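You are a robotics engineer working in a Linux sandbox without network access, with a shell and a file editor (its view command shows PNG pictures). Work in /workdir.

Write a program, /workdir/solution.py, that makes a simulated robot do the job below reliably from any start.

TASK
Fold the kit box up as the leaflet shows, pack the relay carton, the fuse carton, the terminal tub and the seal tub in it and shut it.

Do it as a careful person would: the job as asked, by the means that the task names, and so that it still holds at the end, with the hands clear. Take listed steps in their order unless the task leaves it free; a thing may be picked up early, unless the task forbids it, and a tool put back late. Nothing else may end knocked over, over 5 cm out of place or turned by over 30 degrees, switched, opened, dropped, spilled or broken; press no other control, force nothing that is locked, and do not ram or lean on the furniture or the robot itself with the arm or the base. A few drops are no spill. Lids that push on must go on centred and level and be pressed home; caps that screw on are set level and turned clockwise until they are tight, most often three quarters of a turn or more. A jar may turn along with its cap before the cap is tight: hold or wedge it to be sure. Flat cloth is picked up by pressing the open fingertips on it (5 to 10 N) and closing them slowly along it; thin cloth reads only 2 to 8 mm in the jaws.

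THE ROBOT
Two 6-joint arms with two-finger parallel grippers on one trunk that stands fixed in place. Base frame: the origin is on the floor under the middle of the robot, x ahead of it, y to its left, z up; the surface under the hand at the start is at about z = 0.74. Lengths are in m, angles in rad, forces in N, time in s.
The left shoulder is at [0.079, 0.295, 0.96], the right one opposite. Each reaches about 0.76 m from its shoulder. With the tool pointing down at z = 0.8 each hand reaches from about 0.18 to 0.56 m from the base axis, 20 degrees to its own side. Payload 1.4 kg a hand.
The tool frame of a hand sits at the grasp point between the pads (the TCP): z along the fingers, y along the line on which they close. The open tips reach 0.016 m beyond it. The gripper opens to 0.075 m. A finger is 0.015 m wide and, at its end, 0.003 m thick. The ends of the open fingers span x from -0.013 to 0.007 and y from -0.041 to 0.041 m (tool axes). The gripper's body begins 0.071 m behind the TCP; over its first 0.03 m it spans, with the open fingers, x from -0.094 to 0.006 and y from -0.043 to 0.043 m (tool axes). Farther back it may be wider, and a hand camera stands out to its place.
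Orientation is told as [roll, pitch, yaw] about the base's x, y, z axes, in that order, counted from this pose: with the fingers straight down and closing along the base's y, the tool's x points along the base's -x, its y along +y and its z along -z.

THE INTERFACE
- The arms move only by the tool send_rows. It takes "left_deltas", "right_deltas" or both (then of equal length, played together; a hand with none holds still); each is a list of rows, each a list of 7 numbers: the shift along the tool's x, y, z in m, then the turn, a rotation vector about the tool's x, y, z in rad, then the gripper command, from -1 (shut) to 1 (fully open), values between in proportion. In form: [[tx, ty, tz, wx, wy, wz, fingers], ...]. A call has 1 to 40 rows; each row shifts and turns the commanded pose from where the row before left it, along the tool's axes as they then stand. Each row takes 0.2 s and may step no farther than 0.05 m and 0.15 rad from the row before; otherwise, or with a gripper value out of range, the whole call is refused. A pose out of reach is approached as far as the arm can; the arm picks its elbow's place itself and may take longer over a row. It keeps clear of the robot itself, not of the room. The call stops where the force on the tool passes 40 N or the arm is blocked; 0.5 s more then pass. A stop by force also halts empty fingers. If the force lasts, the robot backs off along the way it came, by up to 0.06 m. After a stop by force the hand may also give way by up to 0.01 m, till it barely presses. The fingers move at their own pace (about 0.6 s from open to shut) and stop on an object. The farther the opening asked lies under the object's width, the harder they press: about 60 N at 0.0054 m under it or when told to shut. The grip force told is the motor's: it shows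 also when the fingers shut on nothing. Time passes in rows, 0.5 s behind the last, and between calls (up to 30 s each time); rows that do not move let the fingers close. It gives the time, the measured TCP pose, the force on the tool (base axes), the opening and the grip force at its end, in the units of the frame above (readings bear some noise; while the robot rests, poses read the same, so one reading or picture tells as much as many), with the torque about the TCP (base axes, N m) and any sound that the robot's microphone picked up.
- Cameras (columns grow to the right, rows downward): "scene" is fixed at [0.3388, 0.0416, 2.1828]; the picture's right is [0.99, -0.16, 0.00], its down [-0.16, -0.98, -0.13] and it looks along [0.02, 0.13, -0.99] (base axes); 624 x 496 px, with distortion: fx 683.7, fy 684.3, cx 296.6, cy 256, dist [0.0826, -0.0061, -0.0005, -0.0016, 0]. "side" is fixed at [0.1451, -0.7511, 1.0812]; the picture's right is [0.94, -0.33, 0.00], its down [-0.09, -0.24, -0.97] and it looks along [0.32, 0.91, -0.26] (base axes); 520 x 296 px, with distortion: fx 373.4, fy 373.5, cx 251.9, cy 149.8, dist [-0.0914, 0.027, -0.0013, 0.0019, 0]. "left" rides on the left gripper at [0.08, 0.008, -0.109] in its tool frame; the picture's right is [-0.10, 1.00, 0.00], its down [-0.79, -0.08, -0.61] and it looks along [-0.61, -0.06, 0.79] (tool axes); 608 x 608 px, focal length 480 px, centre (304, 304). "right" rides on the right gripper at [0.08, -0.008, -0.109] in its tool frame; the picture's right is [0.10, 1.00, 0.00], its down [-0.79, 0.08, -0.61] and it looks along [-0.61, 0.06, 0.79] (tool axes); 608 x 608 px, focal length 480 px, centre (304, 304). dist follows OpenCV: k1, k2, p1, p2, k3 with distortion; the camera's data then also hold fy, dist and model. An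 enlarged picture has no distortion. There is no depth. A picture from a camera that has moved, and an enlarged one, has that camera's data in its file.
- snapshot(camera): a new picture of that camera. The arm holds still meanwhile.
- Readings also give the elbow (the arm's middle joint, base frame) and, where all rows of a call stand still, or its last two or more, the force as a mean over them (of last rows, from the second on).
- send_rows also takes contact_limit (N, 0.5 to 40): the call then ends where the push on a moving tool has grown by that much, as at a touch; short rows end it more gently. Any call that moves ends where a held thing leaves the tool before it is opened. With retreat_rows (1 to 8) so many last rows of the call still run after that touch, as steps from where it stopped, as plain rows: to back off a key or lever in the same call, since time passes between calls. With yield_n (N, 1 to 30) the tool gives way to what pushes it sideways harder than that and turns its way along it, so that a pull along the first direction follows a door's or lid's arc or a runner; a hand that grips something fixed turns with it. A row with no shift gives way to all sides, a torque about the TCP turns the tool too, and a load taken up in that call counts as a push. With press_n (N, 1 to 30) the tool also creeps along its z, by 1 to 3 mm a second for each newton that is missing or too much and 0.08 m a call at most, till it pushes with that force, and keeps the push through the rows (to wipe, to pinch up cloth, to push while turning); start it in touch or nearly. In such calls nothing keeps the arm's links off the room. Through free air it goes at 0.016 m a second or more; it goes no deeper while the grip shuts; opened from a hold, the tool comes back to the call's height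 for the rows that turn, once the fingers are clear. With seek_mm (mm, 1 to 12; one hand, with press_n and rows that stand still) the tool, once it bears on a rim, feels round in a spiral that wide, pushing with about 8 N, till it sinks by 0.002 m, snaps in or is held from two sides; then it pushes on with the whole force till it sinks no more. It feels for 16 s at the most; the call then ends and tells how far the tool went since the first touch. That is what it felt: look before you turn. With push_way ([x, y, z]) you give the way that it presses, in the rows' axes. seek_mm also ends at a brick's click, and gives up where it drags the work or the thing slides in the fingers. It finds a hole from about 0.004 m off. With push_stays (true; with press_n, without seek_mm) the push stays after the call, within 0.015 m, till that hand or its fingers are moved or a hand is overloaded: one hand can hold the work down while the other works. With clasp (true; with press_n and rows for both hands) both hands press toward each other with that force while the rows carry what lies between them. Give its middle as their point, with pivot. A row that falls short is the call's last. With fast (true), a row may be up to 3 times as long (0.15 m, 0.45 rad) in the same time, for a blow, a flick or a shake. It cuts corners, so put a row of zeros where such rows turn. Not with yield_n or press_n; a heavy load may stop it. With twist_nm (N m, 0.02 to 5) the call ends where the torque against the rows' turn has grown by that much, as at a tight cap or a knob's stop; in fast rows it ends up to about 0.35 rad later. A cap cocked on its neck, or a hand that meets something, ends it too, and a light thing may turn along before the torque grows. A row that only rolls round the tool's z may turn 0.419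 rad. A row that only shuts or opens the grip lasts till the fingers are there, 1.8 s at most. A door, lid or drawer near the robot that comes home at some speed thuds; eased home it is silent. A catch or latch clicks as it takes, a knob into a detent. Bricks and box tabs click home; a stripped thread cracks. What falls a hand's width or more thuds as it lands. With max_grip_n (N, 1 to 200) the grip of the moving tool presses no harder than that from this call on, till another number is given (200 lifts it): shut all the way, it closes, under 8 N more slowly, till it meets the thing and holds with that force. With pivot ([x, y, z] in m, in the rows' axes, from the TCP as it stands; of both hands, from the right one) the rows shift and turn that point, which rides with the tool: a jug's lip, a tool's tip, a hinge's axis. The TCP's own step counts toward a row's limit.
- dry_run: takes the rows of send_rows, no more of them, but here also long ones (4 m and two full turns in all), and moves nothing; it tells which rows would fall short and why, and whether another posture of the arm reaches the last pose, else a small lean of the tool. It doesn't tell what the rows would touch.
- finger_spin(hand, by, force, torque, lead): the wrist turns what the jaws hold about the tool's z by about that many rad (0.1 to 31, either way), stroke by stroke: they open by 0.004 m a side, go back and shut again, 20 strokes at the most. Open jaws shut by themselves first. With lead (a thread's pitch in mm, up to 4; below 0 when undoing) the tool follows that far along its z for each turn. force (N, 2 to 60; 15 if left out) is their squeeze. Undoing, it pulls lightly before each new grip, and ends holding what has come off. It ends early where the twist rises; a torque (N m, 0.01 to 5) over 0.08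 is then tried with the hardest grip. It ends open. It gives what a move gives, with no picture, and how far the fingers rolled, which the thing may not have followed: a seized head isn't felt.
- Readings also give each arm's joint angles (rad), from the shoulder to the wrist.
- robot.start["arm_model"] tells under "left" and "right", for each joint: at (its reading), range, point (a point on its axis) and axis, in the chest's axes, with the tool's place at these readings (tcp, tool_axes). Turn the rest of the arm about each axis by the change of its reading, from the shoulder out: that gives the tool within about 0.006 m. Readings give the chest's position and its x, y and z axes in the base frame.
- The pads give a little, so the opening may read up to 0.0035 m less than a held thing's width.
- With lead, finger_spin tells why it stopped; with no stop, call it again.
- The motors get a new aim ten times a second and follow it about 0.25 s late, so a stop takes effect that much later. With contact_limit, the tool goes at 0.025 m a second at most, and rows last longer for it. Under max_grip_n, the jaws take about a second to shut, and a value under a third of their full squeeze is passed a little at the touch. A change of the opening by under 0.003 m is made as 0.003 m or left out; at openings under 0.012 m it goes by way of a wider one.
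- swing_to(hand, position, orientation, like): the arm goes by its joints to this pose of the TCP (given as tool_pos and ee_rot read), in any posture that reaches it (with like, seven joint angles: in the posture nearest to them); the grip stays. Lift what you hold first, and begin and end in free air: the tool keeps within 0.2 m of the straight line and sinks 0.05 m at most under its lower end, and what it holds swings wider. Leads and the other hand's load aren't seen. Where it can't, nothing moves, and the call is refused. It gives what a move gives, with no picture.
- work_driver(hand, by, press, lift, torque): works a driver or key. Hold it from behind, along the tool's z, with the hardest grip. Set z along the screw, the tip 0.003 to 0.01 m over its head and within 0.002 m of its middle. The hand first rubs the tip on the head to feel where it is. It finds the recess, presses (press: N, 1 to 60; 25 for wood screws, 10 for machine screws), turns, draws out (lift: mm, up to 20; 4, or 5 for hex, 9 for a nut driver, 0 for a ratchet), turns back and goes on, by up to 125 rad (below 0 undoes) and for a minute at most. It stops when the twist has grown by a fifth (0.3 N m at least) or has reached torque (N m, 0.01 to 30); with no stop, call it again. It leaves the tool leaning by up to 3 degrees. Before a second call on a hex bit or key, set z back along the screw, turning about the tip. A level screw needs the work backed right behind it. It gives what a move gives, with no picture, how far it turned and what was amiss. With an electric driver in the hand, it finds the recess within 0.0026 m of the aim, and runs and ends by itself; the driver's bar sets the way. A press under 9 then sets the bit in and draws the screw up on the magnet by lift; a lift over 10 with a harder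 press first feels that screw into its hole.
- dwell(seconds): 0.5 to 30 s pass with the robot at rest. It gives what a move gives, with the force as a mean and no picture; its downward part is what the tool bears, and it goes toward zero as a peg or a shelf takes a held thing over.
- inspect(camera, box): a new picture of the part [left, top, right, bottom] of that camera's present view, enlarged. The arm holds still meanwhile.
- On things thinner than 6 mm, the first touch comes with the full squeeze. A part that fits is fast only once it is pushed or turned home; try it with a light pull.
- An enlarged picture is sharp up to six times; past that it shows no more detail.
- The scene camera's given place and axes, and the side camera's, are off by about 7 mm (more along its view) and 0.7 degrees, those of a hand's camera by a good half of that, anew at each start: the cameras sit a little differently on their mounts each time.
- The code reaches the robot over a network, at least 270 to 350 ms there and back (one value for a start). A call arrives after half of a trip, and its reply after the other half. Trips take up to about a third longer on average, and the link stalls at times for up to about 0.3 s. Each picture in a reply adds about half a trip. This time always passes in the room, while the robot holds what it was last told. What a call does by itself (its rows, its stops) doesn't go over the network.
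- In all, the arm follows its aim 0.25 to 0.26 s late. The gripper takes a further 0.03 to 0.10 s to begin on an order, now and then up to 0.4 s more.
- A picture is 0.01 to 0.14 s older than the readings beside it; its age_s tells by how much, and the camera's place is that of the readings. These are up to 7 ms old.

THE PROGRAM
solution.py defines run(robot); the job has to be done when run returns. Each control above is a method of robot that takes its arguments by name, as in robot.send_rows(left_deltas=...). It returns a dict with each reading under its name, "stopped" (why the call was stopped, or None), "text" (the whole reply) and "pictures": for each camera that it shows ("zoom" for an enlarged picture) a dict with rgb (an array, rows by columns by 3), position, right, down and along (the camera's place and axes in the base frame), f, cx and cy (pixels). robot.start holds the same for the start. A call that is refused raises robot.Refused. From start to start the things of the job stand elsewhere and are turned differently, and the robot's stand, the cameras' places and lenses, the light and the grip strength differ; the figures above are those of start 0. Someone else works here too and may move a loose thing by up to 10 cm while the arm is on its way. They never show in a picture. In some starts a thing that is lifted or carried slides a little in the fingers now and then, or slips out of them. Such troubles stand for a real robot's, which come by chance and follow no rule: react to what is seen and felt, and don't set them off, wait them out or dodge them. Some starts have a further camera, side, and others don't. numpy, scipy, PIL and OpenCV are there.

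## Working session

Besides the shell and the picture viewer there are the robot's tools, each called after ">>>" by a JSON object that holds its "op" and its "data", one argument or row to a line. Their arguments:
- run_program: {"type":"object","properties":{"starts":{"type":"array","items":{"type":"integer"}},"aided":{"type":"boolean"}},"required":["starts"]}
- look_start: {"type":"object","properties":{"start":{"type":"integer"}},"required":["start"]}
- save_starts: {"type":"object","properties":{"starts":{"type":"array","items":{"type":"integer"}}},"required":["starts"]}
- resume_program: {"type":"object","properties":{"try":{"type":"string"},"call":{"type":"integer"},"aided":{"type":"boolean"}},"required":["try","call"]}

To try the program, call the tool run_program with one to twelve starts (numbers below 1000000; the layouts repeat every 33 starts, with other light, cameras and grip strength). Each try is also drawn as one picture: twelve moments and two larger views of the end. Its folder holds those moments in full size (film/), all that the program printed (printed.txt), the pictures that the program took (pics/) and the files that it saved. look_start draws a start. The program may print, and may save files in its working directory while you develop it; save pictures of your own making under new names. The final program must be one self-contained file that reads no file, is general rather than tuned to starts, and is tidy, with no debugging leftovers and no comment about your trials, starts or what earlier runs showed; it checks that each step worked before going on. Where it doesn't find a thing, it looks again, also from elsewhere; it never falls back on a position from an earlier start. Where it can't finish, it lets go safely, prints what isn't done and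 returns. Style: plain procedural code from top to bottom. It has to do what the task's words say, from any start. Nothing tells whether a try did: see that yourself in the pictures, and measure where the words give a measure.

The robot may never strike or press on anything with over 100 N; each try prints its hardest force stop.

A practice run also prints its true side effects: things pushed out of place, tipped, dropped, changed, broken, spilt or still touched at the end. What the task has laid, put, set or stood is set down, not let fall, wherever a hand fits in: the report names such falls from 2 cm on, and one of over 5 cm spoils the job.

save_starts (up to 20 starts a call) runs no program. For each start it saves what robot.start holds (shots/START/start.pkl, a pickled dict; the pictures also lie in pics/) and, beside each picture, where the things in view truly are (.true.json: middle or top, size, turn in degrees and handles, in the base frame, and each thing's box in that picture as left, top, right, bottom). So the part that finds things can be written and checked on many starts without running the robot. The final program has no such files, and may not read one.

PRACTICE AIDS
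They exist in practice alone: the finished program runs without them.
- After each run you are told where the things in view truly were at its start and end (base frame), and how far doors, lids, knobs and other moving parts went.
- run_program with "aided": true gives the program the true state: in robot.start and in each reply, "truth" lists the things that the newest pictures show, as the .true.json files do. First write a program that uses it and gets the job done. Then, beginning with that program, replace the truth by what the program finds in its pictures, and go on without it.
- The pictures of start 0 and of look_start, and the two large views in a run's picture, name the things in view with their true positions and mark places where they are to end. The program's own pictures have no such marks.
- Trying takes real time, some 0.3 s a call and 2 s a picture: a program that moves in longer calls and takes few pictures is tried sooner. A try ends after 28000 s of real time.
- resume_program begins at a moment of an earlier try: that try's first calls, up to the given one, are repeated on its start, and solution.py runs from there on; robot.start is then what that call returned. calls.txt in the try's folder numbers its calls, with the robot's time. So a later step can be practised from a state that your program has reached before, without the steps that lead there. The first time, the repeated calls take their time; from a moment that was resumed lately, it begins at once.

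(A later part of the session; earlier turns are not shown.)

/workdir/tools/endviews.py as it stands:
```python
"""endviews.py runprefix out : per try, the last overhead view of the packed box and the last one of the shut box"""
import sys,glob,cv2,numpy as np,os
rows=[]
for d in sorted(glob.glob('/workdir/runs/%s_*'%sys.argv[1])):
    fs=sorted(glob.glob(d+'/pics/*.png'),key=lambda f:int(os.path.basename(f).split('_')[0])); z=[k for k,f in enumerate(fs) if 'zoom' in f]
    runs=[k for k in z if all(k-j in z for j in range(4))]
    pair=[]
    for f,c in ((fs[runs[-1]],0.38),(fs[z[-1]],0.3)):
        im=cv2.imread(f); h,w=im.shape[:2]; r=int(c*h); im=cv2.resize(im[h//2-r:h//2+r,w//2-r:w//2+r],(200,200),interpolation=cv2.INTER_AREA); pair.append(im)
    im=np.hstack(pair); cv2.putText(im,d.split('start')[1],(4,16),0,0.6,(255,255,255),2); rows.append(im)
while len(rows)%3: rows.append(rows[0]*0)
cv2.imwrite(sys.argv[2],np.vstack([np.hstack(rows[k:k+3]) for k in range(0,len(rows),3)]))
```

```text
truly, at the start (base frame, m): kit box middle [0.354, -0.181, 0.741], turned -135.0 degrees; relay carton middle [0.291, 0.042, 0.755], turned -63.0 degrees; kit box inside top [0.355, -0.182, 0.743], turned -135.0 degrees; fuse carton middle [0.31, 0.263, 0.75], turned 76.0 degrees; terminal tub middle [0.287, -0.4, 0.753], turned 173.0 degrees; seal tub middle [0.253, -0.337, 0.751], turned -109.0 degrees; kit box inner wall middle [0.256, -0.084, 0.741], turned to 0.0 degrees (shut 90.0, open 0.0); kit box wall top middle [0.273, -0.101, 0.741], turned to -0.0 degrees (shut 90.0, open 0.0); kit box left front ear middle [0.365, -0.04, 0.741], turned to -0.0 degrees (shut 90.0, open 0.0); kit box front wall middle [0.291, -0.119, 0.741], turned to -0.0 degrees (shut 90.0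, open 0.0); kit box right side middle [0.278, -0.258, 0.741], turned to 0.0 degrees (shut 90.0, open 0.0); kit box right back ear middle [0.341, -0.319, 0.741], turned to 0.0 degrees (shut 90.0, open 0.0); kit box right front ear middle [0.214, -0.194, 0.741], turned to -0.0 degrees (shut 90.0, open 0.0); kit box left side middle [0.43, -0.104, 0.741], turned to 0.0 degrees (shut 90.0, open 0.0); kit box back wall middle [0.417, -0.243, 0.741], turned to -0.0 degrees (shut 90.0, open 0.0); kit box right lid wing middle [0.409, -0.372, 0.741], turned to 0.0 degrees (shut 90.0, open 0.0)
truly, at the end (base frame, m): kit box middle [0.37, -0.148, 0.741], turned -94.0 degrees; relay carton middle [0.397, -0.11, 0.758], turned -95.0 degrees; kit box inside top [0.372, -0.149, 0.743], turned -94.0 degrees; fuse carton middle [0.35, -0.107, 0.753], turned 86.0 degrees; terminal tub middle [0.386, -0.194, 0.756], turned 22.0 degrees; kit box right front ear middle [0.302, -0.203, 0.763], turned to 89.5 degrees (shut 90.0, open 0.0); kit box wall top middle [0.307, -0.144, 0.785], turned to 89.0 degrees (shut 90.0, open 0.0); kit box right side middle [0.363, -0.235, 0.763], turned to 89.1 degrees (shut 90.0, open 0.0); kit box right lid wing middle [0.368, -0.23, 0.769], turned to 92.6 degrees (shut 90.0, open 0.0); kit box front wall middle [0.303, -0.143, 0.763], turned to 89.3 degrees (shut 90.0, open 0.0); kit box lid flap middle [0.315, -0.144, 0.768], turned to 86.6 degrees (shut 90.0, open 0.0); kit box inner wall middle [0.311, -0.144, 0.763], turned to 90.1 degrees (shut 90.0, open 0.0); kit box lid middle [0.377, -0.149, 0.785], turned to 92.8 degrees (shut 90.0, open 0.0); kit box left front ear middle [0.312, -0.084, 0.763], turned to 89.5 degrees (shut 90.0,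 open 0.0); kit box back wall middle [0.438, -0.154, 0.763], turned to 87.1 degrees (shut 90.0, open 0.0); kit box left lid wing middle [0.381, -0.069, 0.769], turned to 96.8 degrees (shut 90.0, open 0.0)
truly, parts that move: kit box inner wall turns from 90 (shut) to 0 (open) degrees: 0 at the start, 0 to 110.9 on the way, 90.1 at the end; kit box wall top turns from 90 (shut) to 0 (open) degrees: -0 at the start, -0 to 98.1 on the way, 89 at the end; kit box left front ear turns from 90 (shut) to 0 (open) degrees: -0 at the start, -13.9 to 145.7 on the way, 89.5 at the end; kit box front wall turns from 90 (shut) to 0 (open) degrees: -0 at the start, -0 to 91.4 on the way, 89.3 at the end; kit box right side turns from 90 (shut) to 0 (open) degrees: 0 at the start, -0.1 to 143.7 on the way, 89.1 at the end; kit box right back ear turns from 90 (shut) to 0 (open) degrees: 0 at the start, -21.7 to 155.8 on the way, 89.3 at the end; kit box right front ear turns from 90 (shut) to 0 (open) degrees: -0 at the start, -21.7 to 146.5 on the way, 89.5 at the end; kit box left side turns from 90 (shut) to 0 (open) degrees: 0 at the start, -0.3 to 141 on the way, 89.1 at the end
The box is folded, packed and shut.

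start 648: the program ran to its end; ended at 1344 s after 583 calls; force stops 0; side effects: none; picture: runs/114_start648/film.png
truly, at the start (base frame, m): kit box middle [0.379, -0.038, 0.741], turned -118.0 degrees; relay carton middle [0.502, 0.129, 0.755], turned 65.0 degrees; kit box inside top [0.381, -0.039, 0.743], turned -118.0 degrees; fuse carton middle [0.385, 0.182, 0.75], turned 23.0 degrees; terminal tub middle [0.269, -0.25, 0.753], turned -143.0 degrees; seal tub middle [0.399, -0.343, 0.751], turned -73.0 degrees; kit box right side middle [0.329, -0.134, 0.741], turned to 0.0 degrees (shut 90.0, open 0.0); kit box right front ear middle [0.249, -0.092, 0.741], turned to -0.0 degrees (shut 90.0, open 0.0); kit box right back ear middle [0.407, -0.174, 0.741], turned to 0.0 degrees (shut 90.0, open 0.0); kit box front wall middle [0.301, 0.003, 0.741], turned to -0.0 degrees (shut 90.0, open 0.0); kit box wall top middle [0.279, 0.015, 0.741], turned to -0.0 degrees (shut 90.0, open 0.0); kit box back wall middle [0.458, -0.079, 0.741], turned to -0.0 degrees (shut 90.0, open 0.0); kit box inner wall middle [0.257, 0.026, 0.741], turned to 0.0 degrees (shut 90.0, open 0.0); kit box right lid wing middle [0.488, -0.205, 0.741], turned to 0.0 degrees (shut 90.0, open 0.0); kit box lid middle [0.531, -0.117, 0.741], turned to -0.0 degrees (shut 90.0, open 0.0); kit box left side middle [0.43, 0.058, 0.741], turned to 0.0 degrees (shut 90.0, open 0.0)
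truly, at the end (base frame, m): kit box middle [0.388, 0.008, 0.741], turned -92.0 degrees; relay carton middle [0.411, 0.046, 0.758], turned 89.0 degrees; kit box inside top [0.39, 0.008, 0.743], turned -92.0 degrees; fuse carton middle [0.365, 0.044, 0.753], turned -92.0 degrees; terminal tub middle [0.409, -0.038, 0.756], turned 118.0 degrees; seal tub middle [0.366, -0.01, 0.754], turned -157.0 degrees; kit box left front ear middle [0.327, 0.07, 0.763], turned to 89.5 degrees (shut 90.0, open 0.0); kit box right front ear middle [0.323, -0.05, 0.763], turned to 89.5 degrees (shut 90.0, open 0.0); kit box left side middle [0.391, 0.095, 0.763], turned to 89.1 degrees (shut 90.0, open 0.0); kit box right side middle [0.386, -0.079, 0.763], turned to 89.1 degrees (shut 90.0, open 0.0); kit box left lid wing middle [0.395, 0.088, 0.769], turned to 96.2 degrees (shut 90.0, open 0.0); kit box right lid wing middle [0.39, -0.073, 0.769], turned to 94.9 degrees (shut 90.0, open 0.0); kit box wall top middle [0.325, 0.01, 0.785], turned to 88.6 degrees (shut 90.0, open 0.0); kit box front wall middle [0.322, 0.01, 0.763], turned to 89.3 degrees (shut 90.0, open 0.0); kit box lid flap middle [0.333, 0.01, 0.767], turned to 86.6 degrees (shut 90.0, open 0.0); kit box inner wall middle [0.329, 0.01, 0.764], turned to 90.4 degrees (shut 90.0, open 0.0)
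truly, parts that move: kit box right side turns from 90 (shut) to 0 (open) degrees: 0 at the start, 0 to 143.2 on the way, 89.1 at the end; kit box right front ear turns from 90 (shut) to 0 (open) degrees: -0 at the start, -20.4 to 141.4 on the way, 89.5 at the end; kit box right back ear turns from 90 (shut) to 0 (open) degrees: 0 at the start, -20.3 to 153.3 on the way, 89.3 at the end; kit box front wall turns from 90 (shut) to 0 (open) degrees: -0 at the start, -0 to 91.8 on the way, 89.3 at the end; kit box wall top turns from 90 (shut) to 0 (open) degrees: -0 at the start, -0 to 97.9 on the way, 88.6 at the end; kit box back wall turns from 90 (shut) to 0 (open) degrees: -0 at the start, -0.5 to 90.6 on the way, 87.1 at the end; kit box inner wall turns from 90 (shut) to 0 (open) degrees: 0 at the start, 0 to 110.2 on the way, 90.4 at the end; kit box right lid wing turns from 90 (shut) to 0 (open) degrees: 0 at the start, 0 to 162.2 on the way, 94.9 at the end
The box is folded, packed and shut.

start 653: the program ran to its end; ended at 1400 s after 590 calls; force stops 0; side effects: none; picture: runs/114_start653/film.png
truly, at the start (base frame, m): kit box middle [0.513, -0.129, 0.741], turned 103.0 degrees; relay carton middle [0.459, 0.084, 0.755], turned -30.0 degrees; kit box inside top [0.511, -0.129, 0.743], turned 103.0 degrees; fuse carton middle [0.599, 0.238, 0.75], turned 51.0 degrees; terminal tub middle [0.485, -0.427, 0.753], turned 180.0 degrees; seal tub middle [0.497, -0.368, 0.751], turned 95.0 degrees; kit box left lid wing middle [0.365, -0.263, 0.741], turned to 0.0 degrees (shut 90.0, open 0.0); kit box left back ear middle [0.452, -0.254, 0.741], turned to 0.0 degrees (shut 90.0, open 0.0); kit box lid flap middle [0.27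, -0.185, 0.741], turned to -0.0 degrees (shut 90.0, open 0.0)
truly, at the end (base frame, m): kit box middle [0.42, 0.001, 0.741], turned -91.0 degrees; relay carton middle [0.442, 0.039, 0.758], turned -91.0 degrees; kit box inside top [0.421, 0.001, 0.743], turned -91.0 degrees; fuse carton middle [0.396, 0.038, 0.753], turned -92.0 degrees; terminal tub middle [0.438, -0.047, 0.756], turned 92.0 degrees; seal tub middle [0.396, -0.021, 0.754], turned -137.0 degrees; kit box left front ear middle [0.358, 0.063, 0.763], turned to 89.5 degrees (shut 90.0, open 0.0); kit box right front ear middle [0.355, -0.057, 0.763], turned to 89.5 degrees (shut 90.0, open 0.0); kit box left side middle [0.422, 0.088, 0.763], turned to 89.1 degrees (shut 90.0, open 0.0); kit box right side middle [0.418, -0.085, 0.763], turned to 89.1 degrees (shut 90.0, open 0.0); kit box left lid wing middle [0.426, 0.081, 0.768], turned to 96.6 degrees (shut 90.0, open 0.0); kit box right lid wing middle [0.422, -0.08, 0.768], turned to 90.6 degrees (shut 90.0, open 0.0); kit box wall top middle [0.356, 0.003, 0.785], turned to 88.5 degrees (shut 90.0, open 0.0); kit box front wall middle [0.353, 0.003, 0.763], turned to 89.3 degrees (shut 90.0, open 0.0); kit box inner wall middle [0.36, 0.003, 0.764], turned to 90.5 degrees (shut 90.0, open 0.0); kit box lid flap middle [0.364, 0.003, 0.767], turned to 86.4 degrees (shut 90.0, open 0.0)
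truly, parts that move: kit box left lid wing turns from 90 (shut) to 0 (open) degrees: 0 at the start, 0 to 167.1 on the way, 96.6 at the end; kit box left back ear turns from 90 (shut) to 0 (open) degrees: 0 at the start, -17.5 to 157.1 on the way, 89.3 at the end; kit box lid flap turns from 90 (shut) to 0 (open) degrees: -0 at the start, -1.4 to 116.6 on the way, 86.4 at the end; kit box right lid wing turns from 90 (shut) to 0 (open) degrees: 0 at the start, 0 to 163.3 on the way, 90.6 at the end; kit box lid turns from 90 (shut) to 0 (open) degrees: -0 at the start, -0 to 93 on the way, 93 at the end; kit box back wall turns from 90 (shut) to 0 (open) degrees: -0 at the start, -0.4 to 90.6 on the way, 87.1 at the end; kit box right back ear turns from 90 (shut) to 0 (open) degrees: 0 at the start, -19.7 to 155.3 on the way, 89.3 at the end; kit box left side turns from 90 (shut) to 0 (open) degrees: -0 at the start, -0.1 to 142.2 on the way, 89.1 at the end
The box is folded, packed and shut.
```

```bash
cd /workdir && md5sum solution.py dev/sol_111.txt && wc -l solution.py && python tools/endviews.py 114 /tmp/e.png; ls -la /tmp/e.png
```

```text
cbb19f8b99bec6d883e98d51d7c51fec  solution.py
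cbb19f8b99bec6d883e98d51d7c51fec  dev/sol_111.txt
2275 solution.py
-rw-r--r-- 1 agent agent 1375472 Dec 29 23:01 /tmp/e.png
```

View /tmp/e.png

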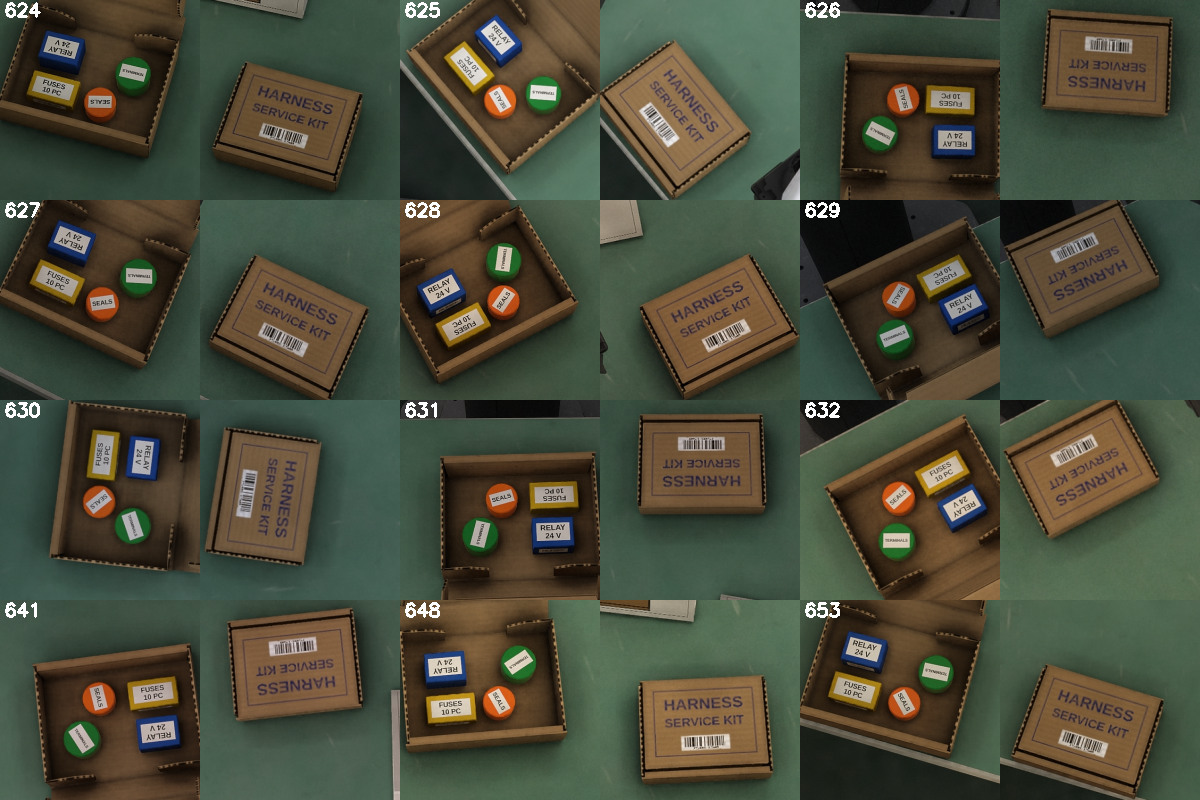

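```bash
cd /workdir && cat tools/endviews.py; ls; ls tries 2>/dev/null | tail -20
```

```text
"""endviews.py runprefix out : per try, the last overhead view of the packed box and the last one of the shut box"""
import sys,glob,cv2,numpy as np,os
rows=[]
for d in sorted(glob.glob('/workdir/runs/%s_*'%sys.argv[1])):
    fs=sorted(glob.glob(d+'/pics/*.png'),key=lambda f:int(os.path.basename(f).split('_')[0])); z=[k for k,f in enumerate(fs) if 'zoom' in f]
    runs=[k for k in z if all(k-j in z for j in range(4))]
    pair=[]
    for f,c in ((fs[runs[-1]],0.38),(fs[z[-1]],0.3)):
        im=cv2.imread(f); h,w=im.shape[:2]; r=int(c*h); im=cv2.resize(im[h//2-r:h//2+r,w//2-r:w//2+r],(200,200),interpolation=cv2.INTER_AREA); pair.append(im)
    im=np.hstack(pair); cv2.putText(im,d.split('start')[1],(4,16),0,0.6,(255,255,255),2); rows.append(im)
while len(rows)%3: rows.append(rows[0]*0)
cv2.imwrite(sys.argv[2],np.vstack([np.hstack(rows[k:k+3]) for k in range(0,len(rows),3)]))
dev
pics
runs
shots
solution.py
start0
tools
view
```

```bash
cd /workdir && for d in runs/111_* runs/112_* runs/114_*; do echo "== $d"; cat $d/printed.txt | cut -c1-200; done | head -250; ls runs/114_* | head -20
```

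```text
== runs/111_start600
The box is folded, packed and shut.
== runs/111_start601
The box is folded, packed and shut.
== runs/111_start602
The box is folded, packed and shut.
== runs/111_start603
The box is folded, packed and shut.
== runs/111_start604
The box is folded, packed and shut.
== runs/111_start605
The box is folded, packed and shut.
== runs/111_start606
The box is folded, packed and shut.
== runs/111_start607
The box is folded, packed and shut.
== runs/111_start608
The box is folded, packed and shut.
== runs/111_start609
The box is folded, packed and shut.
== runs/111_start615
The box is folded, packed and shut.
== runs/111_start620
The box is folded, packed and shut.
== runs/112_start610
The box is folded, packed and shut.
== runs/112_start611
The box is folded, packed and shut.
== runs/112_start612
The box is folded, packed and shut.
== runs/112_start613
The box is folded, packed and shut.
== runs/112_start614
The box is folded, packed and shut.
== runs/112_start616
The box is folded, packed and shut.
== runs/112_start617
The box is folded, packed and shut.
== runs/112_start618
The box is folded, packed and shut.
== runs/112_start619
The box is folded, packed and shut.
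== runs/112_start621
The box is folded, packed and shut.
== runs/112_start622
The box is folded, packed and shut.
== runs/112_start623
The box is folded, packed and shut.
== runs/114_start624
The box is folded, packed and shut.
== runs/114_start625
The box is folded, packed and shut.
== runs/114_start626
The box is folded, packed and shut.
== runs/114_start627
The box is folded, packed and shut.
== runs/114_start628
The box is folded, packed and shut.
== runs/114_start629
The box is folded, packed and shut.
== runs/114_start630
The box is folded, packed and shut.
== runs/114_start631
The box is folded, packed and shut.
== runs/114_start632
The box is folded, packed and shut.
== runs/114_start641
The box is folded, packed and shut.
== runs/114_start648
The box is folded, packed and shut.
== runs/114_start653
The box is folded, packed and shut.
runs/114_start624:
calls.txt
film
film.png
pics
printed.txt
solution.py

runs/114_start625:
calls.txt
film
film.png
pics
printed.txt
solution.py

runs/114_start626:
calls.txt
film
film.png
```

```bash
cd /workdir && grep -nE "open\(|truth|pickle|imwrite|imread|np\.save|np\.load|os\.|sys\.|debug|TODO|trial|start [0-9]|earlier" solution.py; grep -n "^import\|^from" solution.py; grep -n "print(" solution.py; python -m pyflakes solution.py 2>&1 | head; sed -n '/^def run/,$p' solution.py
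```

```text
1973:def locate(*doubtful, earlier=None):
1974:    """Find the box from above and read these folds afresh; if need be, search the bench for it, also as folded earlier."""
1981:        for folds in [x[FOLDS]] if earlier is None else [x[FOLDS], earlier]:
2151:        earlier = S.x[FOLDS].copy()
2158:        locate(*doubtful, earlier=earlier)
6:import collections
7:import contextlib
8:import re
9:import types
10:import cv2
11:import numpy as np
12:from scipy.ndimage import map_coordinates
13:from scipy.spatial import cKDTree
14:from scipy.spatial.transform import Rotation
2270:            print('Stopped: %s. Not done: %s.' % (trouble, ', '.join(what for what, _ in STAGES[k:])))
2275:    print('The box is folded, packed and shut.')
python3.13: No module named pyflakes
def run(robot):
    begin(robot)
    for k, (_, stage) in enumerate(STAGES):
        try:
            carry_out(stage)
        except (Unfinished, Lost, robot.Refused) as trouble:
            print('Stopped: %s. Not done: %s.' % (trouble, ', '.join(what for what, _ in STAGES[k:])))
            with contextlib.suppress(Lost, robot.Refused):
                release(*HANDS)
                withdraw(*HANDS)
            return
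    print('The box is folded, packed and shut.')
```

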